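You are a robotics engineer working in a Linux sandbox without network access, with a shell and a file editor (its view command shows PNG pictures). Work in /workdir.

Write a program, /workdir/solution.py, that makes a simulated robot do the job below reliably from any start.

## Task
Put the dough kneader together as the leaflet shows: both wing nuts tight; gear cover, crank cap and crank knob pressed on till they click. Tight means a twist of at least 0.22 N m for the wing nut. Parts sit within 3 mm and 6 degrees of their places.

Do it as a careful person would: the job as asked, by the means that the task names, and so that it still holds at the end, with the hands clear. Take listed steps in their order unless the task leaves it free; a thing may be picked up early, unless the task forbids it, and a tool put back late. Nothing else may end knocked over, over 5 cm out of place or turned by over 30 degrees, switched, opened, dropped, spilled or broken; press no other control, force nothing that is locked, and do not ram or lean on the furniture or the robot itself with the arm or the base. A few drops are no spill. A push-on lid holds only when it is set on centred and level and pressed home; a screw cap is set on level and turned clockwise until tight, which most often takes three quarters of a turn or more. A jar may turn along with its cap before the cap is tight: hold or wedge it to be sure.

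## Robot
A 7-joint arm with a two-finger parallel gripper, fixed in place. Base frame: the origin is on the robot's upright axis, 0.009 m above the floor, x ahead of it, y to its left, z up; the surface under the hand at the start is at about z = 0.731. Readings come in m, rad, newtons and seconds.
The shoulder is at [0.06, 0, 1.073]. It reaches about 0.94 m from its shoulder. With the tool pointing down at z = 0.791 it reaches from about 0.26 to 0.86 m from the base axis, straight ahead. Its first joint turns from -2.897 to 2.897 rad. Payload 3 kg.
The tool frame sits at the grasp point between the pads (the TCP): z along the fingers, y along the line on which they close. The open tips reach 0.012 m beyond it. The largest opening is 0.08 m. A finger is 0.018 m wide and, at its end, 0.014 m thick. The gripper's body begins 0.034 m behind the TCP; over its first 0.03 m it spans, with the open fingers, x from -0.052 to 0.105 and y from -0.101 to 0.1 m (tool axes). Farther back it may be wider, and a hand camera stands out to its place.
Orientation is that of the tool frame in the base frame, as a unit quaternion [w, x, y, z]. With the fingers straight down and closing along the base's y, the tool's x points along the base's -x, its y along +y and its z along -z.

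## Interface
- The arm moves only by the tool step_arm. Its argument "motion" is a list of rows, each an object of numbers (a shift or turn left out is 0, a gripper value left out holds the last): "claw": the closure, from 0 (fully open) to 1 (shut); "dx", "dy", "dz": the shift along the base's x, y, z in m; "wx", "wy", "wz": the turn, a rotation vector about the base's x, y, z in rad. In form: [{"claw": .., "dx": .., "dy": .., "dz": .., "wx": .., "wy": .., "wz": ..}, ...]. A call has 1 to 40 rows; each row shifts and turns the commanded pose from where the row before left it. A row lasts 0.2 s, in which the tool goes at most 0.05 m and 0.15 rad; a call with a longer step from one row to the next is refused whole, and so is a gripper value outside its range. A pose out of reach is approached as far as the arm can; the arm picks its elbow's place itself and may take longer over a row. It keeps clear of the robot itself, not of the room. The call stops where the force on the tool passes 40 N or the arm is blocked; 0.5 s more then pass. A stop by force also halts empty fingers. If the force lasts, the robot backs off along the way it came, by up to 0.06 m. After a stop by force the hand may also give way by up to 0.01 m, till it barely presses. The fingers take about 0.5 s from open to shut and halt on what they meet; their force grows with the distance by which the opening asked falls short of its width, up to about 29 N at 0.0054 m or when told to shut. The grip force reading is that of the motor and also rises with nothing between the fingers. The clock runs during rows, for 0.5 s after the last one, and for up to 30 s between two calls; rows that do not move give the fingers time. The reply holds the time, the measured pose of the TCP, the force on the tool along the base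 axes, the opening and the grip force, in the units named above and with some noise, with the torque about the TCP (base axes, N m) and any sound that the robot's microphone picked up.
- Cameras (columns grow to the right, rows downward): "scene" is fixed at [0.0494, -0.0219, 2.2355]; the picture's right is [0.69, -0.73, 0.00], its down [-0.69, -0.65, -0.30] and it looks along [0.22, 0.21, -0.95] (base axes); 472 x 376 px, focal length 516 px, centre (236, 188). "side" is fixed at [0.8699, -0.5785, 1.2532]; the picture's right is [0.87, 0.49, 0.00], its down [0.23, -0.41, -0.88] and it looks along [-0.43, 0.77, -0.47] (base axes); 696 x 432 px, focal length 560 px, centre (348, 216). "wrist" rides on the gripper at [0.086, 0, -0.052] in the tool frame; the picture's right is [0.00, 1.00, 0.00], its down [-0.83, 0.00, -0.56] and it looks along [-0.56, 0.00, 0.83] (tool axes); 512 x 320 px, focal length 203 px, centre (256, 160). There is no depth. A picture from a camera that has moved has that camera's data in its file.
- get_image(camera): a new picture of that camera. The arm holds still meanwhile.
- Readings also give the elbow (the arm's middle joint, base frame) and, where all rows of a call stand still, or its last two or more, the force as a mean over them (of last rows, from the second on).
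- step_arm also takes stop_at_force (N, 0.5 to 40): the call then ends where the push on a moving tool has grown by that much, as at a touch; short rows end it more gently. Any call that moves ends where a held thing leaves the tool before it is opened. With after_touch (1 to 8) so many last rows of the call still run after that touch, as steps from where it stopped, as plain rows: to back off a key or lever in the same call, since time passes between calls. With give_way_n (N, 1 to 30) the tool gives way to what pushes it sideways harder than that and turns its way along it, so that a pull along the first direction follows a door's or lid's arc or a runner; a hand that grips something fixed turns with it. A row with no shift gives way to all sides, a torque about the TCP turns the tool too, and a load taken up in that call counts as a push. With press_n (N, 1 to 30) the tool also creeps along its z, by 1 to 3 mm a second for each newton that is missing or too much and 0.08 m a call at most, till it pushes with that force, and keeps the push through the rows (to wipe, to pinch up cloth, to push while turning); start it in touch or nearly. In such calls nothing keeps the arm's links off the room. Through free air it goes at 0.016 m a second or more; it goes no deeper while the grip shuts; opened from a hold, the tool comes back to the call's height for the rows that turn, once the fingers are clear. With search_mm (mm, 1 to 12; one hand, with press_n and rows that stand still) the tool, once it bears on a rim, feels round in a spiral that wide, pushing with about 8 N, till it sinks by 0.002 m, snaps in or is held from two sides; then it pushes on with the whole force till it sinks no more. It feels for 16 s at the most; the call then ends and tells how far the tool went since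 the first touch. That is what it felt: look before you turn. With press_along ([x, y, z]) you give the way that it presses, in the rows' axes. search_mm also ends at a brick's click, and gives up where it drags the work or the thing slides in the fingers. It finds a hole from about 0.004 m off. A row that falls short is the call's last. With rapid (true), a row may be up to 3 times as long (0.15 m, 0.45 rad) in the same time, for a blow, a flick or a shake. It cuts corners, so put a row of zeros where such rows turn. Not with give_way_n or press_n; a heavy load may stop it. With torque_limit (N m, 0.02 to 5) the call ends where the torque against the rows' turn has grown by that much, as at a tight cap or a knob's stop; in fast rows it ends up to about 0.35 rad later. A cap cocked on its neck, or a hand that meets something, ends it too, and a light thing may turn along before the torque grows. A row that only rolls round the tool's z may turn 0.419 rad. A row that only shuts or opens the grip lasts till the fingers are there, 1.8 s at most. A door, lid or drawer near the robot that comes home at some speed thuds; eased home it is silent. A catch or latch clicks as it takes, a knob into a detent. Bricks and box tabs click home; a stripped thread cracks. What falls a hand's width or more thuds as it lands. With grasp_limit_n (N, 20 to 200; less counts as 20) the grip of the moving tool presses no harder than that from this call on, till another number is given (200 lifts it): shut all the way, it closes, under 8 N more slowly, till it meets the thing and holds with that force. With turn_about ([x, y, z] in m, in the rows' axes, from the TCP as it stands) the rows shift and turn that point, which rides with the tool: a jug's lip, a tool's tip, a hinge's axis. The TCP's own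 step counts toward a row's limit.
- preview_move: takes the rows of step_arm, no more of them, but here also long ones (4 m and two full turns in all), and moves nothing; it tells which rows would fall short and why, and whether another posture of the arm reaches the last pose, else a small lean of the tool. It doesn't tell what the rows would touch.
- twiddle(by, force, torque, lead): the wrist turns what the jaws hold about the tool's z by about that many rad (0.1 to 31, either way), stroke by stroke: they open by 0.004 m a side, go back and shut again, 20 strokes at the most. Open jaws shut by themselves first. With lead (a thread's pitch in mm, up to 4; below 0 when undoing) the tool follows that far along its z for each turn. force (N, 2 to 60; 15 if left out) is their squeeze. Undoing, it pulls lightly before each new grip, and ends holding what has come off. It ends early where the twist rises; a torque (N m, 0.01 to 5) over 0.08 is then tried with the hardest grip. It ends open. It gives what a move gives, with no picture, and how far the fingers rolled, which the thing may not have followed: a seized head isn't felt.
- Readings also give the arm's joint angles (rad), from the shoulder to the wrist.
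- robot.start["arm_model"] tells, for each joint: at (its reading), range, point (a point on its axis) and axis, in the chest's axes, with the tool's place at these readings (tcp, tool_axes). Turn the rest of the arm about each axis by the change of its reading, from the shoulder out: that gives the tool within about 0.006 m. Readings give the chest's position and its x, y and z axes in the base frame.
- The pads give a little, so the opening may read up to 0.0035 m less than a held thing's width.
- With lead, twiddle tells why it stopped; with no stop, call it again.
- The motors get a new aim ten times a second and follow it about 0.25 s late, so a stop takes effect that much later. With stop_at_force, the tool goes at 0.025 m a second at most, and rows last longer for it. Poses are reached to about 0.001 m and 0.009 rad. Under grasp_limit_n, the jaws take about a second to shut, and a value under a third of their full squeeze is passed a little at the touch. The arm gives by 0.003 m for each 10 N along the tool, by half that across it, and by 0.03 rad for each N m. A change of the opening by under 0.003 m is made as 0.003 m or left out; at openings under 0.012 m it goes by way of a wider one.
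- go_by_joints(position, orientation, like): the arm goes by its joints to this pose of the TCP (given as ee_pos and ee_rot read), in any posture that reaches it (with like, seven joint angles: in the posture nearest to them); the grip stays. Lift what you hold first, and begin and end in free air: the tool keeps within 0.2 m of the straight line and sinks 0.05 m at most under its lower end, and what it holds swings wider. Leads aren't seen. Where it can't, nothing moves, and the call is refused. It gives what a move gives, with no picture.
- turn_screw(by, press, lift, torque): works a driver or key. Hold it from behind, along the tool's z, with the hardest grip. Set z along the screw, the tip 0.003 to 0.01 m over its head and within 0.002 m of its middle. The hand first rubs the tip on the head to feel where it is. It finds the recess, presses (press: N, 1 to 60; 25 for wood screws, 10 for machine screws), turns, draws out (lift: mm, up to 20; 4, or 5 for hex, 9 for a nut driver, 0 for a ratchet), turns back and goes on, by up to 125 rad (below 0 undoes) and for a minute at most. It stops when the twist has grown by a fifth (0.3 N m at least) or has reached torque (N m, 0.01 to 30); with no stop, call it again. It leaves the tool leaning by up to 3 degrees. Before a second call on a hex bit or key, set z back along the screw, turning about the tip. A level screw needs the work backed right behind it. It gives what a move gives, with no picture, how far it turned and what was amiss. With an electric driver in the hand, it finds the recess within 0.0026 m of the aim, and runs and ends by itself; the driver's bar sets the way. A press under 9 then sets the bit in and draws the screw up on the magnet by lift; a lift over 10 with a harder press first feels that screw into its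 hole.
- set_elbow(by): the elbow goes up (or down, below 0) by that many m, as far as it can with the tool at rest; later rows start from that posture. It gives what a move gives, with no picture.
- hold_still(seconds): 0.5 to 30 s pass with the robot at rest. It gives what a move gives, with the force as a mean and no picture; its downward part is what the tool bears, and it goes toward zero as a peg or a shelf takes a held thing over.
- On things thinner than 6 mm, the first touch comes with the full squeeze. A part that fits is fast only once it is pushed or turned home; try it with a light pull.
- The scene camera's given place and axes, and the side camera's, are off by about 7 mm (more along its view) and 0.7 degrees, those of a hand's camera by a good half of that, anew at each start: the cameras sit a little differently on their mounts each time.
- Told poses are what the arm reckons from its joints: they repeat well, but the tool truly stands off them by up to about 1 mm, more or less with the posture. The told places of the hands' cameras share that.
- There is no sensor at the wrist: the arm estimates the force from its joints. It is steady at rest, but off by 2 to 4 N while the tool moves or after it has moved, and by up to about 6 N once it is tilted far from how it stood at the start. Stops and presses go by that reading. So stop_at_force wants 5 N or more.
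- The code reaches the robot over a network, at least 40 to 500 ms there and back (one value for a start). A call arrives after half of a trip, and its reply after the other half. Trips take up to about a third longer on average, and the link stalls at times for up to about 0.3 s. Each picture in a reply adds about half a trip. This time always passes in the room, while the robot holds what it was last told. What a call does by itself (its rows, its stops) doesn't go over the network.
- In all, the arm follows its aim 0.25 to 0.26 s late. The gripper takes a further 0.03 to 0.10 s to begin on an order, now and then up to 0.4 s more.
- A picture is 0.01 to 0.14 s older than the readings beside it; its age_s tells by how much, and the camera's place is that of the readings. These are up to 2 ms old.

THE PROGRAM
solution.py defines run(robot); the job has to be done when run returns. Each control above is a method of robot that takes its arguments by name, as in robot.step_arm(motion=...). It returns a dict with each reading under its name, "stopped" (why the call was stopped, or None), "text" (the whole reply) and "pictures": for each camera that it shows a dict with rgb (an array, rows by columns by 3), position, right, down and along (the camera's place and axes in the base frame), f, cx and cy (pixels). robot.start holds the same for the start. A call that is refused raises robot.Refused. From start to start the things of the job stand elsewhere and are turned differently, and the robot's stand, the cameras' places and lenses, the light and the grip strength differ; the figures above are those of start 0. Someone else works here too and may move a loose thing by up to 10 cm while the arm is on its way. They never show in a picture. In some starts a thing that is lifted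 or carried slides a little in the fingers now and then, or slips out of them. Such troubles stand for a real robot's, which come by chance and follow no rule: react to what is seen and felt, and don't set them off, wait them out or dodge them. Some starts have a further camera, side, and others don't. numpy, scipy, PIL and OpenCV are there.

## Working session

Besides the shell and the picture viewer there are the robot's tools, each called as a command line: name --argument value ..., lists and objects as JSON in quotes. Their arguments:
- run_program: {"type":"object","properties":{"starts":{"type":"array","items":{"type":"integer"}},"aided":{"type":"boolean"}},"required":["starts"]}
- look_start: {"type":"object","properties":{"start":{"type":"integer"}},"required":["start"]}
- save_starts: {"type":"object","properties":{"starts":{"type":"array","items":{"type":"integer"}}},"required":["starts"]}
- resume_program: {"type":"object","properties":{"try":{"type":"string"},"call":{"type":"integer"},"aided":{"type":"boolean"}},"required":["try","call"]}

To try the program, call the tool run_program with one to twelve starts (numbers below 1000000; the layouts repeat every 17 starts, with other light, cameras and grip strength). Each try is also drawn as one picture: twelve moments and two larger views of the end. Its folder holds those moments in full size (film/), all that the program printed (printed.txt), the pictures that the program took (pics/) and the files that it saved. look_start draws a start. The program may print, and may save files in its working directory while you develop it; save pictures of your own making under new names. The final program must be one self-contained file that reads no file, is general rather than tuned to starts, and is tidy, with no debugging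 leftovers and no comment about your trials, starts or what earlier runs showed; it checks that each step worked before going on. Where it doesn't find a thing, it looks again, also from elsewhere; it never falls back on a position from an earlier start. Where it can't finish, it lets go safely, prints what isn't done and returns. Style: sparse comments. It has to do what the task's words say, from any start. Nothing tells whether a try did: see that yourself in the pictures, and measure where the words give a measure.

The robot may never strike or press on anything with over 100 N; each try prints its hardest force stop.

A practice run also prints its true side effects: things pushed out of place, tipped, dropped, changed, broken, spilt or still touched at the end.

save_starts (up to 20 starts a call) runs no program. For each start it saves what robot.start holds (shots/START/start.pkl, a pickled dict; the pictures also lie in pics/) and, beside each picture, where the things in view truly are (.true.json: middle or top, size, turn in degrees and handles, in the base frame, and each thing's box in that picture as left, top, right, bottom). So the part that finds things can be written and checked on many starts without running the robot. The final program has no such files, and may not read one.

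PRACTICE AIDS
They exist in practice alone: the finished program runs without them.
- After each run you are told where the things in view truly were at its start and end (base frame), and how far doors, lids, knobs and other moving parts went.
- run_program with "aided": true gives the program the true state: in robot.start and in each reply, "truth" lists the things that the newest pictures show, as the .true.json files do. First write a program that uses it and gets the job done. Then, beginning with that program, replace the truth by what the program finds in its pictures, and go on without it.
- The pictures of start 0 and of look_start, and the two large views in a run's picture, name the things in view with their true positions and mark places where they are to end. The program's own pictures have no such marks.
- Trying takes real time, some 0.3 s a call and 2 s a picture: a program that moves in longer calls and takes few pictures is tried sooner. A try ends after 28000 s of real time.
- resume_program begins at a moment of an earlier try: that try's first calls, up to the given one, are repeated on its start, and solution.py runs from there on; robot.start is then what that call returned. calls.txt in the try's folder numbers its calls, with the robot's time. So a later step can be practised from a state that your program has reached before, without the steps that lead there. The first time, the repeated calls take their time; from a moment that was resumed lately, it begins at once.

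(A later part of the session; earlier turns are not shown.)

View /workdir/runs/029_start46/film.png

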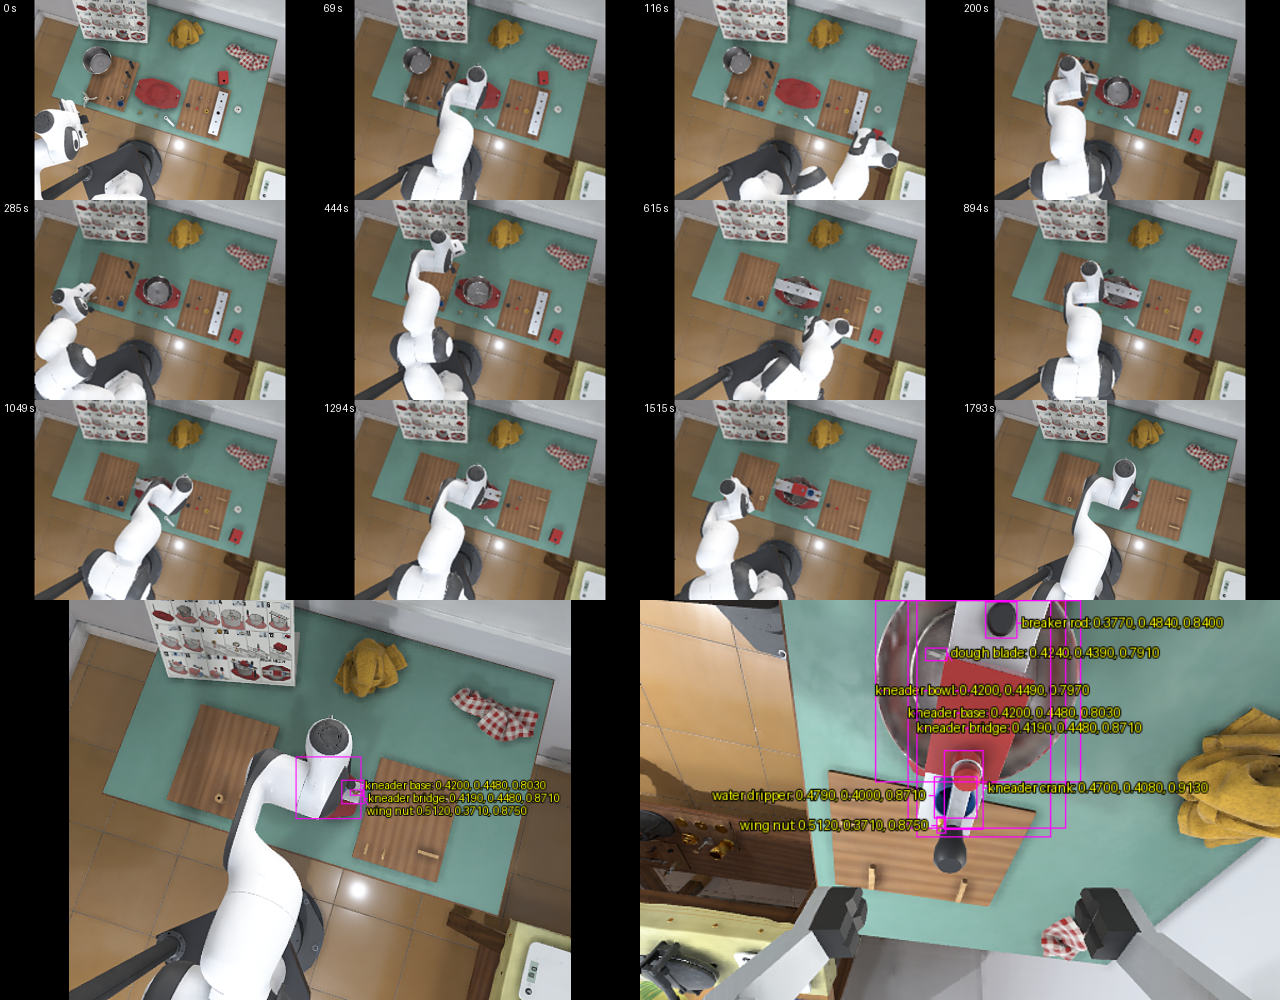

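```bash
cd /workdir && wc src/* && cat src/a_base.py src/b_shapes.py src/c_parts.py
```

```text
  125   367  2867 src/a_base.py
  138   737  6002 src/b_shapes.py
  149   901  7282 src/c_parts.py
  175  1075  8329 src/d_vision.py
  242  1666 12537 src/e_find.py
  207  1097  8779 src/f_arm.py
  272  1502 13517 src/g_bench.py
  327  2490 19021 src/h_handle.py
  356  2080 18460 src/i_job.py
 1991 11915 96794 total
"""Assembles the dough kneader, steering by the hand camera and by touch."""
import contextlib
import copy
import functools
import itertools
import re

import cv2
import numpy as np
from scipy.ndimage import maximum_filter
from scipy.spatial import ConvexHull, cKDTree
from scipy.spatial.transform import Rotation

MM = 0.001
TURN = 2 * np.pi
UP = np.array([0.0, 0.0, 1.0])


# ---------------------------------------------------------------- poses

def vec(*values):
    return np.array(values, float)


def second(pair):
    return pair[1]


def cheapest(options, extra):
    """The (option, cost) that is best once extra(option), which is slow to work out, is added."""
    best = None, np.inf
    for option, cost in sorted(options, key=second):
        if cost < best[1]:
            best = min(best, (option, cost + extra(option)), key=second)
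    return best


def norm(v):
    return np.linalg.norm(v, axis=-1)


def unit(v):
    return v / np.maximum(norm(v), 1e-12)[..., None]


def wrap(angle, period=TURN):
    return (angle + period / 2) % period - period / 2


def heading(angle):
    return vec(np.cos(angle), np.sin(angle), 0)


def pose(place=(0, 0, 0), turn=(0, 0, 0)):
    T = np.eye(4)
    T[:3, :3] = Rotation.from_rotvec(turn).as_matrix()
    T[:3, 3] = place
    return T


def shift(x=0.0, y=0.0, z=0.0):
    return pose((x, y, z))


def spin(angle):
    return pose(turn=(0, 0, angle))


def inv(T):
    return np.linalg.inv(T)


def apply(T, points):
    return points @ T[:3, :3].T + T[:3, 3]


def turn_of(T):
    return Rotation.from_matrix(T[:3, :3]).as_rotvec()


def tilt_of(T):
    """The shortest turn that takes the vertical to the frame's z."""
    axis = np.cross(UP, T[:3, 2]) + (1e-9, 0, 0)
    return unit(axis) * np.arctan2(norm(axis), T[2, 2])


def yaw_of(T):
    level = pose(turn=-tilt_of(T)) @ T
    return np.arctan2(level[1, 0], level[0, 0])


def alike(a, b, distance, angle):
    return norm(a[:3, 3] - b[:3, 3]) < distance and norm(turn_of(inv(a) @ b)) < angle


def standing(place, yaw=0.0, tilt=(0, 0, 0)):
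    return pose(place, tilt) @ spin(yaw)


# A "hand" frame is the tool frame turned over: z up the fingers, x away from the camera.
FLIP = pose(turn=(0, np.pi, 0))
SHOULDER = vec(0.06, 0, 1.073)
MOUNT = np.array([[0, 0.82685, 0.56243, -0.0864],
                  [1, 0, 0, 0.0017],
                  [0, 0.56243, -0.82685, 0.0537],
                  [0, 0, 0, 1]])


def bearing(place):
    return np.arctan2(place[1] - SHOULDER[1], place[0] - SHOULDER[0])


def radius(place):
    return norm(place[:2] - SHOULDER[:2])


def leaning(place, yaw, lean):
    """A hand whose fingers point ahead by the angle lean."""
    return standing(place, yaw) @ pose(turn=(0, -lean, 0))


def viewing(target, yaw, lean, distance):
    return leaning(target, yaw, lean) @ pose(-MOUNT[:3, 3] - MOUNT[:3, 2] * distance)


# ---------------------------------------------------------------- shapes (given in mm)

def polygon(r, sides, phase=0.0):
    angles = phase + np.arange(sides) * TURN / sides
    return r * np.c_[np.cos(angles), np.sin(angles)]


def hexagon(flats):
    return polygon(flats / np.sqrt(3), 6, np.pi / 6)


def rectangle(x0, x1, half):
    return np.array([(x0, -half), (x1, -half), (x1, half), (x0, half)], float)


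def cog(count, flank, phase=0.0):
    tooth = [complex(r, -w) for r, w in flank] + [complex(r, w) for r, w in flank[::-1]]
    rim = np.outer(np.exp(1j * (phase + np.arange(count) * TURN / count)), tooth).ravel()
    return np.c_[rim.real, rim.imag]


def at_height(outline, z):
    return np.c_[outline, np.full(len(outline), z)]


class Shape:
    """Edge points, round walls and hiding faces of a rigid thing."""

    def __init__(self, step):
        self.step = step * MM
        self.points, self.tangents = np.zeros((0, 3)), np.zeros((0, 3))
        self.walls, self.faces = np.zeros((0, 5)), np.zeros((0, 3, 3))
        self.cloud = np.zeros((0, 3))

    def _between(self, a, b, step):
        count = max(1, int(round(norm(b - a) / step)))
        return a + np.outer((np.arange(count) + 0.5) / count, b - a)

    def _edge(self, a, b):
        points = self._between(a, b, self.step)
        self.points = np.r_[self.points, points]
        self.tangents = np.r_[self.tangents, np.tile(unit(b - a), (len(points), 1))]

    def _skin(self, rings, capped=True):
        for low, high in zip(rings, rings[1:]):
            self.cloud = np.vstack([self.cloud] + [self._between(a, b, 4 * MM) for a, b in zip(low, high)])
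        for ring in rings:
            self.cloud = np.vstack([self.cloud, ring] + [self._between(a, b, 4 * MM) for a, b in
                                                         zip(ring, np.roll(ring, -1, 0)) if norm(b - a) > 5 * MM])
        if capped:
            rings = [rings[0] * 0 + rings[0].mean(0)] + rings + [rings[-1] * 0 + rings[-1].mean(0)]
        for a, d in zip(rings, rings[1:]):
            b, c = np.roll(a, -1, 0), np.roll(d, -1, 0)
            self.faces = np.r_[self.faces, np.stack([a, b, c], 1), np.stack([a, c, d], 1)]
        normals = np.cross(self.faces[:, 1] - self.faces[:, 0], self.faces[:, 2] - self.faces[:, 0])
        solid = norm(normals) > 1e-9
        self.faces, self.normals = self.faces[solid], unit(normals[solid])
        self.bounds = np.array([self.cloud.min(0), self.cloud.max(0)])

    def every(self, step):
        self.step = step * MM
        return self

    def line(self, ring):
        for a, b in zip(ring * MM, np.roll(ring * MM, -1, 0)):
            self._edge(a, b)
        return self

    def circle(self, r, z, x=0.0):
        count = max(14, int(TURN * r * MM / self.step))
        return self.line(at_height(polygon(r / np.cos(np.pi / count), count) + (x, 0), z))

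    def socket(self, z):
        return self.line(at_height(hexagon(10.3), z))

    def lathe(self, *profile, x=0.0, sides=16):
        """Profile points are (r, z); a third entry marks a bend that shows no edge."""
        for r, z, *smooth in profile:
            if not smooth:
                self.circle(r, z, x)
        corners = np.array([p[:2] for p in profile]) * MM
        for a, b in zip(corners, corners[1:]):
            if b[1] > a[1]:
                rz = self._between(a, b, self.step)
                slope = (b[0] - a[0]) / (b[1] - a[1])
                self.walls = np.r_[self.walls, [(x * MM, 0, z, r, slope) for r, z in rz]]
        self._skin([at_height(polygon(r, sides) + (x * MM, 0), z) for r, z in corners])
        return self

    def loft(self, *rings):
        for ring in rings:
            self.line(ring)
        rings = [ring * MM for ring in rings]
        ways = unit(np.roll(rings[0], -1, 0) - rings[0])
        for k in np.flatnonzero((ways * np.roll(ways, 1, 0)).sum(1) < 0.7):
            for low, high in zip(rings, rings[1:]):
                self._edge(low[k], high[k])
        self._skin(rings)
        return self

    def prism(self, outline, z0, z1):
        return self.loft(at_height(outline, z0), at_height(outline, z1))

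    def fin(self, outline, thickness, start=(0, 0), angle=0.0):
        """An upright plate; its outline is (distance from start, z)."""
        T = standing((*start, 0), angle)
        return self.loft(*[apply(T, np.array([(x, y, z) for x, z in outline]))
                           for y in (thickness / 2, -thickness / 2)])

    def hides(self, points, eye):
        rays = (points - eye).astype(np.float32)
        spans = (self.bounds - eye)[:, None] / (rays + 1e-9)
        if not (spans.min(0).max(1) < np.minimum(spans.max(0).min(1), 1)).any():
            return np.zeros(len(points), bool)
        faces = self.faces[((self.faces[:, 0] - eye) * self.normals).sum(1) < -1e-5] - eye
        blend = np.linalg.inv(faces).astype(np.float32)
        a, b, c = (rays @ blend[:, :, k].T for k in range(3))
        behind = a + b + c > 1 + (0.4 * MM / norm(rays))[:, None]
        return (behind & (np.minimum(np.minimum(a, b), c) > -1e-4)).any(1)

    def edges(self, eye, most):
        """Points and tangents of the edges and outlines seen from eye."""
        way = eye - self.walls[:, :3]
        r, slope = self.walls[:, 3], self.walls[:, 4]
        cosine = (r + slope * way[:, 2]) / np.maximum(norm(way[:, :2]), 1e-6)
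        has = abs(cosine) < 1
        points, tangents = [self.points], [self.tangents]
        for side in (-1, 1):
            angle = np.arctan2(way[has, 1], way[has, 0]) + side * np.arccos(cosine[has])
            out = np.c_[np.cos(angle), np.sin(angle), 0 * angle]
            points.append(self.walls[has, :3] + out * r[has, None])
            tangents.append(unit(out * slope[has, None] + UP))
        stride = 1 + sum(map(len, points)) // most
        points, tangents = np.vstack(points)[::stride], np.vstack(tangents)[::stride]
        seen = ~self.hides(points, eye)
        return points[seen], tangents[seen]


POST_X, PIN_X, ROD_X, DRIPPER_X, CRANK_ARM = 120, 33, -56, 76, 64
DECK = 20
BRIDGE_TOP = 133
POST_TOP = 142.6


def post_shape(shape, x):
    return shape.lathe((4, DECK), (4, 129), (4, POST_TOP - 2), (3, POST_TOP), x=x)


def base_shape():
    quarter = np.array([(139.7, 39.7), (137, 47.5), (130.5, 54), (66, 82), (55, 84.7)])
    half = np.r_[quarter, quarter[::-1] * (-1, 1)]
    shape = Shape(3).prism(np.r_[half, -half], 4, DECK - 0.7)
    shape.lathe((62.4, DECK), (62.4, 24.3), (56.4, 24.3), (56.4, DECK), sides=32)
    return post_shape(post_shape(shape, POST_X), -POST_X)


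def bridge_shape():
    shape = Shape(2.5).prism(rectangle(-135, 135, 29), 0, 8).lathe((3.9, 8), (3.9, 28), (3, 29.5), x=PIN_X)
    for x, r in ((-POST_X, 4.6), (ROD_X, 4.5), (0, 10), (DRIPPER_X, 6), (POST_X, 4.6)):
        shape.circle(r, 8, x).circle(r, 0, x)
    return shape


def bowl_shape():
    wall = (55, 0), (55, 6, 0), (66, 6, 0), (70.2, 11), (84.7, 90.4), (82.2, 90.4), (68.8, 9.8)
    return Shape(2).lathe(*wall, sides=40).lathe((3.7, 9.8), (3.7, 27.5, 0), (2.4, 29))


def shaft_shape():
    rings = [at_height(hexagon(flats), z) for flats, z in ((10, 24), (10, 127), (7.4, 130))]
    return Shape(1).lathe((11, 0), (11, 24)).circle(4.2, 0).loft(*rings)


def blade_shape():
    shape = Shape(1.2).lathe((11, 20.5), (11, 49.5)).socket(49.5).socket(20.5)
    for angle in np.arange(3) * TURN / 3 - 0.015:
        shape.fin([(11, 0.3), (35.3, 0.3), (35.3, 28.3), (11, 28.3)], 4, angle=angle)
        shape.fin([(0, 0.3), (21, 0.3), (23.8, 3), (23.8, 19), (21, 21.8), (0, 28.3)], 4,
                  35.3 * heading(angle)[:2], angle + 0.49)
    return shape


def nut_shape():
    shape = Shape(0.7).lathe((7.9, 0), (7.9, 9.8)).circle(4.3, 9.8).circle(4.3, 0)
    for angle in (0, np.pi):
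        shape.fin([(7.5, 1), (14, 4.7), (17.8, 12.5), (17.5, 15.8), (13.8, 17.9), (10.7, 17.3), (7.5, 11.2)], 3.7,
                  angle=angle)
    return shape


def gear_shape():
    shape = Shape(2.5).prism(cog(22, [(19.7, 1.8), (22, 1.3), (24, 0.5)]), 0, 8)
    return shape.every(0.6).lathe((11, 8), (11, 18)).socket(18).socket(0)


def pinion_shape():
    shape = Shape(1.4).prism(cog(10, [(7.5, 1.2), (10, 1.3), (12, 0.5)], TURN / 20), 8, 16).every(0.7)
    shape.lathe((7.4, 0), (7.4, 8, 0)).lathe((7.4, 16, 0), (7.4, 35.4)).circle(4.2, 0)
    return shape.prism(hexagon(10), 36, 47.2).lathe((3.5, 49), (3.5, 56), (2.7, 57))


def cover_shape():
    inner, outer = rectangle(-27, 48.4, 26.3), rectangle(-29.6, 51, 28.9)
    shape = Shape(1.5).loft(at_height(inner, 29), at_height(inner, 0), at_height(outer, 0), at_height(outer, 31.5))
    return shape.circle(8, 31.5, PIN_X).circle(8, 29, PIN_X)


def crank_shape():
    shape = Shape(0.9).lathe((11, 0), (11, 13)).socket(13).socket(0).prism(rectangle(8, CRANK_ARM, 7), 0, 8)
    return shape.lathe((7.5, 0), (7.5, 8), (4, 8), (4, 26), (3, 27), x=CRANK_ARM)


SHAPES = dict(
    base=base_shape(), post=post_shape(Shape(1), 0), bridge=bridge_shape(), bowl=bowl_shape(), shaft=shaft_shape(),
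    blade=blade_shape(), nut=nut_shape(), gear=gear_shape(), pinion=pinion_shape(), crank=crank_shape(),
    sleeve=Shape(1.2).lathe((9.9, 0), (9.9, 105)).circle(4.5, 105).circle(4.5, 0),
    washer=Shape(0.6).lathe((8, 0), (8, 1.6)).circle(4.3, 1.6).circle(4.3, 0),
    bush=Shape(0.8).lathe((9.5, 0), (9.7, 8), (13, 8), (13, 16)).circle(6, 16).circle(6, 0),
    cover=cover_shape(),
    dripper=Shape(1).lathe((3.4, 0), (4.4, 4, 0), (4.4, 17.5), (17, 17.5), (17.5, 44), (16.3, 44), (16, 19, 0), sides=24),
    rod=Shape(1).lathe((4, 0), (4, 65.5), (9, 65.5), (9, 79), (7, 81)),
    knob=Shape(1).lathe((9.5, 0), (9.9, 8.3, 0), (12.8, 19.3, 0), (13, 28.2, 0), (9, 33.9)).circle(4.2, 0),
    cap=Shape(0.7).lathe((9, 0), (9, 8.5), (6, 12)).circle(3.7, 0),
)
HEXES = dict(gear=Shape(0.4).prism(hexagon(10.3), 17.9, 18), pinion=Shape(0.5).prism(hexagon(10), 36, 47.2))
PEG = Shape(9).lathe((3.5, 0), (3.5, 22))
PROPS = dict(sleeve=PEG, shaft=PEG, pinion=PEG, washer=Shape(9).prism(rectangle(-3, 3, 15), -8, 0),
             dripper=Shape(9).lathe((12, 0), (12, 15)), rod=Shape(9).lathe((12, 0), (12, 45)),
             bridge=Shape(9).prism(rectangle(-80, -70, 28), -12, 0).prism(rectangle(70, 80, 28), -12, 0))


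def resting_poses(shape, period, two_faced):
    """The ways in which the shape can lie on a table, upright first."""
    planes, centre = ConvexHull(shape.cloud).equations, shape.cloud.mean(0)
    feet = centre - planes[:, :3] * (planes @ np.r_[centre, 1])[:, None]
    stable = (feet @ planes[:, :3].T + planes[:, 3]).max(1) < 0.2 * MM
    heights = norm(feet - centre)
    stable &= heights < 3.2 * heights.min()
    rests = [np.eye(4)]
    for up in -planes[stable, :3]:
        side = wrap(np.arctan2(up[1], up[0]), period) if period > 1.5 else 0
        up = heading(side) * norm(up[:2]) + UP * (abs(up[2]) if two_faced else up[2])
        if all(norm(rest[2, :3] - up) > 0.25 for rest in rests):
            T = pose(turn=heading(side - np.pi / 2) * np.arccos(np.clip(up[2], -1, 1)))
            rests.append(shift(z=-apply(T, shape.cloud)[:, 2].min()) @ T)
    return rests


class Kind:
    """period: the turn that leaves it alike (0 if round). spots: balls (x, z, r) that show its tint.
    typical: the share of its edges that pictures show. tipping: the tilt at which it falls over."""

    def __init__(self, name, tint, typical, period, spots, floors=(0, 8)):
        self.name, self.shape, self.tint, self.period, self.typical = name, SHAPES[name], tint, period, typical
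        self.spots = np.array([(x, 0, z) for x, z, _ in spots]) * MM
        self.blob = np.mean([r for _, _, r in spots]) * MM
        self.middle = self.spots.mean(0)
        self.floors = np.array(floors) * MM
        self.size = norm(self.shape.cloud - self.middle).max()
        self.span = norm((self.shape.cloud - self.middle)[:, :2]).max()
        self.rests = resting_poses(self.shape, period, name in ("sleeve", "washer"))
        cloud = self.shape.cloud - self.shape.cloud.mean(0)
        foot = cloud[cloud[:, 2] < cloud[:, 2].min() + 1 * MM]
        self.tipping = np.arctan2((foot[:, :2] @ polygon(1, 12).T).max(0).min(), -foot[0, 2])


KINDS = {kind.name: kind for kind in (
    Kind("base", "red", 0.68, np.pi, [(0, 19, 80)], (-30, -20, -10, 0, 10, 20, 30)),
    Kind("bridge", "white", 0.78, TURN, [(0, 8, 28)], (0, 8, 20)),
    Kind("bowl", "steel", 0.64, 0, [(0, 80, 70)]),
    Kind("cover", "red", 0.75, TURN, [(11, 20, 26)]),
    Kind("sleeve", "black", 0.74, 0, [(0, 20, 8), (0, 60, 8), (0, 95, 8)]),
    Kind("dripper", "blue", 0.78, 0, [(0, 32, 14)], (0, 8, 16)),
    Kind("blade", "white", 0.63, TURN / 3, [(0, 36, 11)]),
    Kind("crank", "white", 0.63, TURN, [(32, 6, 7)]),
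    Kind("gear", "white", 0.48, TURN / 22, [(0, 8, 20)]),
    Kind("knob", "black", 0.69, 0, [(0, 22, 11)]),
    Kind("bush", "brass", 0.74, 0, [(0, 12, 11)]),
    Kind("cap", "red", 0.72, 0, [(0, 7, 7)]),
    Kind("nut", "brass", 0.54, np.pi, [(0, 8, 8)]),
    Kind("rod", "black", 0.55, 0, [(0, 73, 7)]),
    Kind("shaft", "steel", 0.61, TURN / 6, [(0, 22, 8), (0, 60, 5), (0, 95, 5), (0, 126, 5)]),
    Kind("pinion", "steel", 0.41, TURN / 10, [(0, 14, 10), (0, 40, 6)]),
    Kind("washer", "steel", 0.7, 0, [(0, 1, 7)], (0, 8, 16)),
)}
```

```bash
cd /workdir && cat src/f_arm.py
```

```text
# ---------------------------------------------------------------- the arm

ROLLS = (-1.85, 3.45)
STROKE = (3.3, -1.65)
BODY = MM * np.array([((-25, -103, 34), (25, 103, 60)), ((-34, -104, 60), (34, 104, 125)),
                      ((25, -20, 41), (53, 20, 86)), ((-72, -8, 68), (-34, 8, 100)),
                      ((-96, -18, 47), (-70, 18, 85)), ((-109, -18, 56), (-96, 18, 85)),
                      ((-47, -91, 107), (47, 47, 150)), ((-55, -55, 150), (55, 55, 300))])
BODY_CORNERS = np.vstack([box_corners(*box) for box in BODY])
FOREARM = MM * np.array([(0, 0, 55), (0, 85, 48), (-50, 80, 45), (-100, 70, 45), (-150, 50, 50), (-200, 25, 55),
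                         (-270, 0, 60)])


class Trouble(Exception):
    """A step did not go as planned."""


class Lost(Trouble):
    """Trying again will not help."""


def roll_of(T):
    """The hand's yaw against the arm's bearing, on the side that the last joint can take."""
    return 0.785 + wrap(yaw_of(T) - bearing(T[:3, 3]) - 0.785)


def wrist_of(T):
    """About where the forearm ends."""
    flange = apply(T, UP * 0.207)
    ahead = unit(flange - SHOULDER)
    return flange - 0.088 * unit(ahead - T[:3, 2] * (ahead @ T[:3, 2]))


def overreach(T):
    """How much too far, or below 0 too near, the hand is."""
    distance = norm(wrist_of(T) - SHOULDER)
    return distance - np.clip(distance, 0.22, 0.7175)


def in_reach(T):
    return ROLLS[0] < roll_of(T) < ROLLS[1] and not overreach(T)


def reachable(T):
    """T, moved along the arm's bearing as far as need be."""
    for _ in range(8):
        if overreach(T):
            T = pose(-1.1 * overreach(T) * heading(bearing(T[:3, 3]))) @ T
    return T


def hand_boxes(opening):
    return np.r_[finger_boxes(opening), BODY]


def lowest(T, boxes):
    return T[2, 3] + (boxes * T[2, :3]).min(1).sum(1).min()


def room(points, T, boxes):
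    """The gap between the points and the boxes of a hand at T."""
    local = apply(inv(T), points[norm(points[:, :2] - T[:2, 3]) < 0.3])
    local = local[((local > boxes[:, 0].min(0) - 0.04) & (local < boxes[:, 1].max(0) + 0.04)).all(1)]
    gaps = np.maximum(boxes[:, None, 0] - local, local - boxes[:, None, 1])
    return (norm(np.maximum(gaps, 0)) + np.minimum(gaps.max(2), 0)).min(initial=0.04)


class Forearm:
    """About where the forearm is for a hand at T, with the elbow up. It bulges along the wrist's hinge."""

    def __init__(self, T):
        flange, down = apply(T, UP * 0.207), -T[:3, 2]
        left, ahead = heading(bearing(flange) + np.pi / 2), unit(flange - SHOULDER)
        for _ in range(3):
            hinge = np.cross(ahead, down)
            self.bend = hinge @ left
            hinge = unit(hinge + left * max(0.1 - self.bend, 0))
            crook = unit(np.cross(down, hinge))
            wrist = flange - 0.088 * crook
            span = norm(wrist - SHOULDER)
            spread = np.arccos(np.clip((0.393 ** 2 + span ** 2 - 0.327 ** 2) / (2 * 0.393 * span), -1, 1))
            pitch = np.arcsin((SHOULDER - wrist)[2] / span) + spread + 0.21
            ahead = heading(bearing(wrist)) * np.cos(pitch) - UP * np.sin(pitch)
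        self.roll = 0.785 + wrap(-np.arctan2(crook @ T[:3, 1], crook @ T[:3, 0]) - 0.785)
        self.balls = wrist + FOREARM[:, :2] @ (ahead, hinge)

    def room(self, points, floor):
        high = points[points[:, 2] > self.balls[:, 2].min() - 0.08]
        gaps = norm(high[:, None] - self.balls).min(0, initial=1)
        return (np.minimum(gaps, self.balls[:, 2] - floor) - FOREARM[:, 2]).min()


def at_level(T, z):
    return shift(z=z - T[2, 3]) @ T


def straight(start, end, stride, turn=0.12):
    way, axis = end[:3, 3] - start[:3, 3], turn_of(inv(start) @ end)
    count = int(np.ceil(max(norm(way) / stride, norm(axis) / turn, 1)))
    return [pose(way * part) @ start @ pose(turn=axis * part) for part in np.arange(1, count + 1) / count]


def swing(start, end, stride, turn):
    """A path round the robot's upright axis."""
    a, b = (np.r_[radius(T[:3, 3]), bearing(T[:3, 3]), T[2, 3], bearing(T[:3, 3]) + roll_of(T), tilt_of(T)]
            for T in (start, end))
    way = b - a
    count = int(np.ceil(max(norm(way[:3] * (1, max(a[0], b[0]), 1)) / stride, norm(way[3:]) / turn, 1)))
    return [standing(SHOULDER * (1, 1, 0) + c[0] * heading(c[1]) + UP * c[2], c[3], c[4:])
            for c in a + np.outer(np.arange(1, count + 1) / count, way)]


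class Arm:
    """hand is where the hand is, aim where it was told to be."""

    def __init__(self, robot):
        self.robot, self.seat = robot, np.eye(4)
        self.loaded = self.clicked = self.popped = False
        self.read(robot.start)
        self.aim = self.hand

    def read(self, reply):
        self.reply, self.text, self.stopped = reply, reply.get("text", ""), reply.get("stopped")
        self.hand = pose(reply["ee_pos"], Rotation.from_quat(np.roll(reply["ee_rot"], -1)).as_rotvec()) @ FLIP
        self.force, self.torque, self.width = vec(*reply["ft_force"]), vec(*reply["ft_torque"]), reply["grip_width"]
        self.clicked |= bool(re.search("heard:.*(snap|click)", self.text))
        self.popped |= bool(re.search("heard:.*pop", self.text))

    def rows(self, path):
        """The rows for a path, in round numbers, and the pose at which they end."""
        rows, T = [], self.aim
        for goal in path:
            way, turn = np.round(goal[:3, 3] - T[:3, 3], 4), np.round(turn_of(goal @ inv(T)), 3)
            T = pose(T[:3, 3] + way, turn) @ pose(turn=turn_of(T))
            rows.append(dict(zip(("dx", "dy", "dz", "wx", "wy", "wz"), map(float, np.r_[way, turn]))))
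        return rows, T

    def follow(self, path, opening=None, **options):
        """Runs along the poses; False if the arm stopped on the way."""
        scale = 3 if options.get("rapid") else 1
        path = [T for ends in zip([self.aim] + path, path) for T in straight(*ends, 0.049 * scale, 0.147 * scale)]
        for first in range(0, len(path), 40):
            leg = [self.aim] + path[first:first + 40]
            rows, self.aim = self.rows(leg[1:])
            if opening is not None:
                rows[0]["claw"] = float(np.clip(1 - opening / 0.08, 0, 1))
            self.read(self.robot.step_arm(motion=rows, **options))
            if self.stopped and "line" not in self.stopped:
                self.aim = self.hand
            elif self.stopped or "press_n" in options:
                z = self.hand[2, 3] - max(self.force[2], 0) * 0.3 * MM
                if self.stopped:
                    self.aim = min(leg, key=lambda T: norm((T - at_level(self.hand, z))[:3, 3]))
                self.aim = at_level(self.aim, z)
            if not alike(self.aim, self.hand, 6 * MM, 0.04):
                self.aim = self.hand
            if self.loaded and self.width < 1 * MM:
                self.loaded = False
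                raise Trouble("the part slipped out of the fingers")
            if self.stopped:
                return False
        return True

    def trust(self, share):
        """In free air, takes part of the hand's miss as an error of the aim."""
        miss = inv(self.aim) @ self.hand
        self.aim = self.aim @ pose(share * miss[:3, 3], share * turn_of(miss))

    def line(self, T, stride=0.012, **options):
        return self.follow(straight(self.aim, T, stride) + [T], **options)

    def rise(self, height, stride=0.012, **options):
        return self.line(shift(z=height) @ self.aim, stride, **options)

    def withdraw(self, distance):
        """Backs away along the fingers."""
        T = reachable(self.aim @ shift(z=distance))
        return any(self.line(T, stride * MM) for stride in (8, 3, 3))

    def settle(self, T, points=np.zeros((1, 3)), tolerance=0.3 * MM):
        """Brings the hand to T so that these points of it are closely in place."""
        for _ in range(5):
            if not self.follow(straight(self.aim, shift(z=2 * MM) @ T, 4 * MM) + [T] * 3, stop_at_force=12):
                return False
            self.trust(0.6)
            if norm((apply(self.hand, points) - apply(T, points))[:, :2]).max() < tolerance:
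                break
        return True

    def jaws(self, opening, **options):
        self.follow([self.aim], opening, **options)

    def press(self, force, rows=6):
        self.follow([self.aim] * rows, press_n=force, press_along=[0, 0, -1])

    def raise_elbow(self):
        aside = (vec(*self.reply["elbow"]) - SHOULDER) @ heading(bearing(wrist_of(self.hand)) + np.pi / 2)
        if abs(aside) > 0.04:
            self.read(self.robot.set_elbow(by=0.3))
            self.aim = self.hand

    def look(self):
        view = View(self.robot.get_image(camera="wrist")["pictures"]["wrist"], self.seat, self.width)
        self.hand = view.hand
        return view
```

```bash
cd /workdir && cat src/i_job.py
```

```text
# ---------------------------------------------------------------- the job

class Seat:
    """Where a part goes on the base (mm). It meets its mate at the height entry above that, is pushed
    from the height snug on and let go at the height loose. rub: the circle and turn that work it in."""

    def __init__(self, name, x, z, entry, mate, snug=1.5, loose=0.0, push=8, rub=(1.2, 0.25), clicks=False):
        self.name, self.mate, self.push, self.rub, self.clicks = name, mate, push, rub, clicks
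        self.place, self.entry, self.snug, self.loose = vec(x, 0, z) * MM, entry * MM, snug * MM, loose * MM
        self.toll = 0

    def ways(self):
        """Where the hand can't follow it down, a part is let go just inside its entry."""
        short = copy.copy(self)
        short.loose = max(self.loose, self.entry / 2, self.entry - 0.025)
        short.snug, short.push, short.clicks, short.toll = short.loose + 2 * MM, 0, False, 10
        return [self] if self.loose or self.name in ("bowl", "bridge") else [self, short]


STEPS = [
    Seat("bowl", 0, DECK, 5, "base", snug=2, rub=(2.5, 0)),
    Seat("shaft", 0, 30, 20, "bowl"),
    Seat("blade", 0, 34, 105.5, "shaft", snug=48, loose=46, push=0, rub=(1, 0.2)),
    *[Seat("sleeve", x, DECK, POST_TOP - DECK, "base") for x in (-POST_X, POST_X)],
    Seat("bridge", 0, 125, POST_TOP - 125, "base", push=12, rub=(1.2, 0.008)),
    *[Seat("washer", x, BRIDGE_TOP, 9.6, "base", snug=8.2, loose=5.5, push=0) for x in (-POST_X, POST_X)],
    *[Seat("nut", x, 134.6, 8, "base", snug=9, loose=7.5, push=5) for x in (-POST_X, POST_X)],
    Seat("bush", 0, 125, 35, "shaft", snug=6.5, push=30),
    Seat("gear", 0, 141, 19, "shaft", rub=(0.8, 0.2)),
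    Seat("pinion", PIN_X, BRIDGE_TOP, 21.5, "gear", rub=(0.6, 0.3)),
    Seat("cover", 0, BRIDGE_TOP, 19, "pinion", snug=4, push=30, rub=(1, 0.03), clicks=True),
    Seat("dripper", DRIPPER_X, 117.5, 15.5, "bridge", snug=2.5),
    Seat("rod", ROD_X, 68.3, 64.7, "bridge"),
    Seat("crank", PIN_X, 170, 20, "pinion", snug=2.5, rub=(0.8, 0.15)),
    # These two share a step. The knob goes first, as pressing it would lever the cap off.
    Seat("knob", PIN_X + CRANK_ARM, 178, 20, "crank", snug=6, push=30, clicks=True),
    Seat("cap", PIN_X, 183.5, 7, "crank", snug=3.8, push=30, clicks=True),
]


def spiral(k):
    return 0.45 * MM * np.sqrt(k) * heading(2.4 * k)


class Job(Handler):
    reviewed = None

    def nominal(self, seat):
        return self.base.T @ pose(seat.place)

    def goals(self, seat):
        """The poses in which the part sits right, and how far its mate's top stands off them."""
        bridge, mate = self.part("bridge"), self.part(seat.mate)
        T = self.nominal(seat)
        if bridge and mate is not self.base:
            T = at_level(standing(apply(bridge.T, seat.place * (1, 0, 0)), yaw_of(bridge.T)), T[2, 3])
        offset, period = np.zeros(3), KINDS[seat.name].period or TURN / 24
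        if mate is not None:
            turned = yaw_of(inv(T) @ mate.T)
            if seat.mate == "shaft":
                offset = (apply(mate.T, 0.13 * UP) - T[:3, 3]) * (1, 1, 0)
            elif seat.name == "knob":
                T = mate.T @ shift(CRANK_ARM * MM, 0, 8 * MM)
            elif seat.name in ("shaft", "crank", "cap"):
                T[:2, 3] = apply(mate.T, UP * dict(bowl=25, pinion=50, crank=17)[seat.mate] * MM)[:2]
            if seat.name in ("blade", "gear", "crank"):
                T = T @ spin(wrap(turned, TURN / 6))
            elif seat.name == "pinion":
                T = T @ spin(-2.2 * wrap(turned, mate.kind.period))
        period = np.pi if seat.name in HEXES else period
        return [T @ spin(angle) for angle in np.arange(0, TURN - 0.01, period)], offset

    def review(self, seat, *things):
        """Looks closely at a seat and corrects the poses of the base, the bridge and these things."""
        top = apply(self.nominal(seat), UP * SHAPES[seat.name].bounds[1, 2])
        views = self.circle(top)
        T, edges = fit(self.base.kind.shape, self.base.T, self.seeing(views, self.base), (3, 3, 1, 0, 0, 2),
                       (4, 2.5, 1.5, 1, 0.7))
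        log('  review base', show(inv(self.base.T) @ T), '%.2f' % edges)
        if edges > 0.45:
            self.move(self.base, T)
        else:
            self.locate(self.base)
            views = self.circle(apply(self.nominal(seat), UP * SHAPES[seat.name].bounds[1, 2]))
        bridge = self.part("bridge")
        if bridge:
            bridge.T, _ = fit(bridge.kind.shape, bridge.T, self.seeing(views, bridge), (1, 1, 0, 0, 0, 0.5))
            log('  review bridge', show(inv(self.base.T) @ bridge.T))
        for thing in dict.fromkeys(things):
            if thing not in (None, self.base) and (thing is not bridge or seat.name == "bridge"):
                kind = thing.kind
                self.seeing(views, thing)
                T, thing.merit = refine(kind, thing.T, views, 3)
                if thing.merit > 0.6 or kind.name == seat.name:
                    T = levelled(kind, T, views)
                    thing.T = keyed(kind, T, views) if kind.name == "pinion" else T
                log('  review', kind.name, show(inv(self.base.T) @ thing.T), '%.2f' % thing.merit)
        self.reviewed = seat

    def handy(self, thing, points):
        goals = [(standing(self.base.T[:3, 3] + 0.2 * UP, yaw), 0) for yaw in (0, 2, 4)]
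        grasp, direct = self.choose_grasp(thing, goals, points)
        return direct and grasp.hold[2, 2] > 0.98

    def gather(self):
        """Moves the parts that will be hard to take, or are not upright, while there is room for it."""
        order = [seat.name for seat in STEPS]
        to_come = np.vstack([apply(self.nominal(seat), SHAPES[seat.name].cloud) for seat in STEPS[:6]])
        for thing in (thing for thing in self.things if thing.kind.name not in ("base", "bowl", *TIPPY)):
            earlier = [other for other in self.things if other.kind.name in order[:order.index(thing.kind.name)]]
            by_then = thinned(np.r_[self.obstacles(thing, *earlier), to_come])
            for _ in range(7):
                if thing.T is None or self.handy(thing, by_then):
                    break
                try:
                    if not self.held:
                        self.locate(thing)
                        if self.handy(thing, by_then):
                            break
                        self.seize(thing, [])
                    if self.held:
                        self.put_down(thinned(np.r_[self.obstacles(), to_come]))
                except Trouble as trouble:
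                    self.recover(trouble)

    def height(self, goal):
        return (self.arm.hand @ self.hold)[2, 3] - goal[2, 3]

    def rub(self, circle, turn, rows=24):
        """Works the part about its place under a light push."""
        centre = self.arm.aim @ self.hold
        path = [pose(heading(0.9 * k) * circle * size) @ centre @ spin(turn * size * np.sin(0.4 * k)) @ inv(self.hold)
                for k, size in enumerate(np.sqrt(abs(np.sin(np.arange(rows + 1) * np.pi / rows))))]
        self.arm.follow(path + path[-1:] * 2, press_n=5, press_along=[0, 0, -1])

    def hover(self, seat):
        """Brings the load over its seat; gives the way of seating it and the pose to aim for."""
        arm = self.arm
        for doubtful in (True, False):
            points = self.obstacles()
            ways = [((way, goal), way.toll - 2 * (seat.name == "nut") * roll_of(goal @ inv(self.hold))
                     + self.strain(points, shift(z=way.loose) @ goal @ inv(self.hold), arm.width + 0.01))
                    for way in seat.ways() for goal in self.goals(seat)[0]]
            way, goal = min(ways, key=second)[0]
            self.travel(shift(z=seat.entry + 0.025) @ goal @ inv(self.hold))
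            if self.in_place(self.part("bridge") or self.base, self.track()) or not doubtful:
                return way, goal
            self.review(seat, self.part(seat.mate))

    def insert(self, seat, goal):
        """Lowers the part onto its seat, feeling round where it catches."""
        arm, offset = self.arm, self.goals(seat)[1]

        def aimed(height, miss=np.zeros(3)):
            lead = offset * ramp(height, seat.entry - 0.022, seat.entry - 0.006)
            return pose(miss + lead) @ goal @ shift(z=height) @ inv(self.hold)

        tips = np.outer((1, -1), (POST_X * MM * (seat.name == "bridge"), 0, 0))
        arm.settle(aimed(seat.entry + 3 * MM), apply(self.hold, tips))
        self.track()
        arm.settle(aimed(seat.entry + 3 * MM), apply(self.hold, tips))
        log('  settled', show(inv(goal) @ arm.hand @ self.hold), offset * 1000)
        centre, misses, deepest = np.zeros(3), 0, seat.entry
        for attempt in range(9):
            heights = [self.height(goal)]
            while heights[-1] > seat.loose - 2 * MM:
                heights.append(heights[-1] - (5 if seat.loose + 0.01 < heights[-1] < seat.entry - 0.018 else 2) * MM)
            miss = centre + spiral(misses)
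            arm.follow([aimed(max(z, seat.loose - 2 * MM), miss) for z in heights + heights[-1:]], stop_at_force=7)
            log('  lower', attempt, show(inv(goal) @ arm.hand @ self.hold), arm.force, extra(arm)[:40])
            if self.height(goal) > seat.snug and misses % 2 == 0:
                self.rub(seat.rub[0] * MM * (1 + misses / 12), seat.rub[1])
                log('  rub', show(inv(goal) @ arm.hand @ self.hold), arm.force, extra(arm))
            elif seat.push > 20 and 0 < self.height(goal) - seat.snug < 2.5 * MM:
                arm.press(18)
                log('  firm', show(inv(goal) @ arm.hand @ self.hold), arm.force, extra(arm))
            if self.height(goal) < seat.snug or misses % 2 == 1:
                self.track()
            if self.height(goal) < seat.snug or arm.clicked:
                return
            misses += 1
            if self.height(goal) < deepest - 3 * MM:
                centre, misses, deepest = miss, 0, self.height(goal)
            lifted = self.height(goal) + 2 * MM
            arm.follow([aimed(lifted, miss)] * 2 + [aimed(lifted, centre + spiral(misses))] * 2)
        arm.line(aimed(seat.entry + 0.02), 5 * MM)
        raise Trouble(f"the {seat.name} does not go in")

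    def push_home(self, seat, goal):
        arm = self.arm
        if seat.name == "bridge":
            self.rub(seat.rub[0] * MM, seat.rub[1])
        elif seat.name in ("gear", "crank"):
            askew = wrap(yaw_of(inv(self.base.T) @ arm.hand @ self.hold), np.pi)
            arm.line(arm.aim @ self.hold @ spin(-askew) @ inv(self.hold), torque_limit=0.5)
        for force in (12, 18, 24, 30) if seat.push > 20 else [seat.push]:
            if force and not arm.clicked and (seat.clicks or force < 13 or self.height(goal) > 0.5 * MM):
                arm.press(force)
                log('  press', force, show(inv(goal) @ arm.hand @ self.hold), arm.force, extra(arm))

    def thumb(self, thing, opening=0.0):
        """Presses on the top of a part with the fingertips; True if it clicks."""
        arm, points = self.arm, self.obstacles(thing)
        place = vec(*thing.T[:2, 3], thing.top[2] + 17 * MM) + thing.T[:3, 2] * (1, 1, 0) * thing.kind.shape.bounds[1, 2]
        hand = min((standing(place, yaw_of(self.base.T) + k * TURN / 4) for k in range(4)),
                   key=lambda T: self.strain(points, T, opening))
        self.travel(shift(z=0.025) @ hand, opening)
        arm.clicked = False
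        arm.settle(hand)
        arm.rise(-0.01, 2 * MM, stop_at_force=7)
        for force in (20, 30, 30):
            if not arm.clicked:
                arm.press(force, 10)
                log('  thumb', force, show(inv(hand) @ arm.hand), arm.force, extra(arm))
        arm.withdraw(0.04)
        return arm.clicked

    def reseat(self):
        """After a pop, presses the clipped parts till one of them clicks."""
        for _ in range(3):
            if self.arm.popped:
                self.arm.popped = False
                any(self.thumb(thing) for thing in map(self.part, ("cap", "cover", "knob")) if thing)

    def watch_nut(self, nut, seat):
        """The height of the nut above its seat."""
        bridge, view = self.part("bridge"), self.arm.look()
        T, _ = fit(bridge.kind.shape, bridge.T, self.seeing([view], bridge), (1, 1, 0, 0, 0, 0.5))
        self.move(self.base, T @ inv(bridge.T) @ self.base.T)
        self.seeing([view], nut)
        nut.T, edges = max((fit(nut.kind.shape, shift(z=z * MM) @ nut.T @ spin(angle), [view], (0.2, 0.2, 2, 0, 0, 20))
                            for z in (0, -1) for angle in np.arange(10) * np.pi / 10), key=second)
        log('   nut', show(inv(self.nominal(seat)) @ nut.T), '%.2f' % edges)
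        if edges < 0.3:
            raise Trouble("the nut came off its post")
        return nut.T[2, 3] - self.nominal(seat)[2, 3]

    def roll(self, angle, step, **options):
        count = int(np.ceil(abs(angle) / step))
        path = [self.arm.aim @ spin(angle * min(k / count, 1)) for k in range(1, count + 2)]
        return self.arm.follow(path, **options)

    def tighten(self, seat):
        """Starts the held nut, spins it down by its wings and twists it tight."""
        arm, nut = self.arm, self.held
        self.roll(STROKE[1] + 0.1 - roll_of(arm.aim), 0.14, press_n=5)
        nut.T, nut.fitted = at_level(self.nominal(seat), (arm.hand @ self.hold)[2, 3]), True
        self.held, arm.loaded = None, False
        for stroke in range(30):
            arm.follow([arm.hand] * 2, 0.05)
            self.roll(2.2 - roll_of(arm.aim), 0.4, rapid=True)
            gap = self.watch_nut(nut, seat)
            roll = STROKE[0] - (STROKE[0] - roll_of(nut.T) + 0.2) % np.pi
            hand = standing(nut.T[:3, 3] + 15 * MM * UP, bearing(nut.T[:3, 3]) + roll)
            arm.follow(swing(arm.aim, hand, 0.005, 0.4) + [hand] * 2, rapid=True)
            arm.trust(0.6)
            angle = max(STROKE[1] - roll, -np.pi - 0.4)
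            if gap > 1.2 * MM:
                arm.follow([hand] * 2, 0.019)
                self.roll(angle, 0.4, rapid=True, torque_limit=0.45)
            else:
                arm.follow([hand] * 4, 0)
                if not self.roll(angle, 0.1, torque_limit=0.4):
                    self.roll(-0.12, 0.04)
                twist = arm.torque[2]
                log('   twist', arm.torque, arm.force, extra(arm))
                arm.jaws(0.05)
                log('   open', arm.torque)
                if twist - arm.torque[2] > 0.33:
                    nut.T = standing(nut.T[:3, 3], yaw_of(arm.hand) + 0.45)
                    return arm.rise(0.03)
        arm.rise(0.03)
        raise Lost("the nut does not get tight")

    def recover(self, trouble):
        """Notes where a load was lost."""
        log('TROUBLE', trouble, extra(self.arm))
        if isinstance(trouble, Lost):
            raise trouble
        thing = self.held
        if thing and not self.arm.loaded:
            thing.T, self.held = self.arm.hand @ self.hold, None
            thing.T, thing.merit, thing.fallen = self.grounded(thing), 0, True
            thing.leads = [(self.nominal(seat), 1) for seat in STEPS if seat.name == thing.kind.name
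                           and norm((self.nominal(seat) - thing.T)[:2, 3]) < 0.015]
            self.arm.line(reachable(shift(z=0.04) @ self.arm.aim))
        self.reviewed = None

    def attempt(self, seat, thing, following):
        if self.reviewed is None or abs(self.reviewed.place[0] - seat.place[0]) > 0.05:
            self.review(seat, self.part(seat.mate))
        if not self.held:
            self.fetch(thing, [(shift(z=way.loose) @ goal, way.toll) for way in seat.ways() for goal in self.goals(seat)[0]])
        way, goal = self.hover(seat)
        self.arm.clicked = False
        self.insert(way, goal)
        self.push_home(way, goal)
        if seat.name == "nut":
            self.tighten(seat)
        else:
            self.let_go()
            thing.leads, thing.T, thing.fitted = [(thing.T, 1)], goal, True
        if seat.clicks and not self.arm.clicked:
            self.thumb(thing)
        self.review(seat, thing, following and self.part(following.mate))
        if seat.name == "bush" and (thing.T - goal)[2, 3] > 1.2 * MM:
            self.thumb(thing, 0.016)
            self.review(seat, thing, self.part(seat.mate))
        seen = self.sits_right(seat, thing)
        if not (self.arm.clicked if seat.clicks else seen or seat.name == "nut"):
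            raise Trouble(f"the {seat.name} does not sit right")

    def sits_right(self, seat, thing):
        """The crank is judged at its hub, since its arm sags within the play of the pinion."""
        spot, size = (np.zeros(3), 0.022) if seat.name == "crank" else (thing.kind.middle, thing.kind.size)
        miss = apply(thing.T, spot) - apply(self.goals(seat)[0][0], spot)
        log('  PLACED', seat.name, miss * 1000, np.degrees(norm(tilt_of(thing.T))), thing.merit)
        return thing.merit > 0.5 and norm(miss) < 3 * MM and norm(tilt_of(thing.T)) * size < 3 * MM

    def mount(self, seat, following=None):
        thing = self.part(seat.name, fitted=False)
        for _ in range(6):
            try:
                return self.attempt(seat, thing, following)
            except Trouble as trouble:
                thing.fallen, thing.fitted = thing.fallen or thing.fitted, False
                self.recover(trouble)
        raise Lost(f"the {seat.name} could not be fitted")

    def retire(self):
        """Sets down what is still held and takes the hand clear."""
        if self.held and self.arm.loaded:
            self.put_down(self.obstacles())
        self.arm.line(reachable(shift(z=0.06) @ self.arm.aim))


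def run(robot):
    job, to_do = Job(robot), list(STEPS)
    try:
        job.survey()
        log(save_state(job, 'survey'))
        job.gather()
        while to_do:
            log('STEP', len(STEPS) - len(to_do), to_do[0].name, save_state(job, len(STEPS) - len(to_do) - 1))
            job.mount(*to_do[:2])
            job.reseat()
            to_do.pop(0)
    except (Trouble, robot.Refused) as trouble:
        print(f"Stopped: {trouble}.")
        log('FAILED\n', trouble)
    with contextlib.suppress(Trouble, robot.Refused):
        job.retire()
    print("Not fitted: " + ", ".join(seat.name for seat in to_do) if to_do else "The kneader is put together.")
    log('' if to_do else 'ALL DONE')
```

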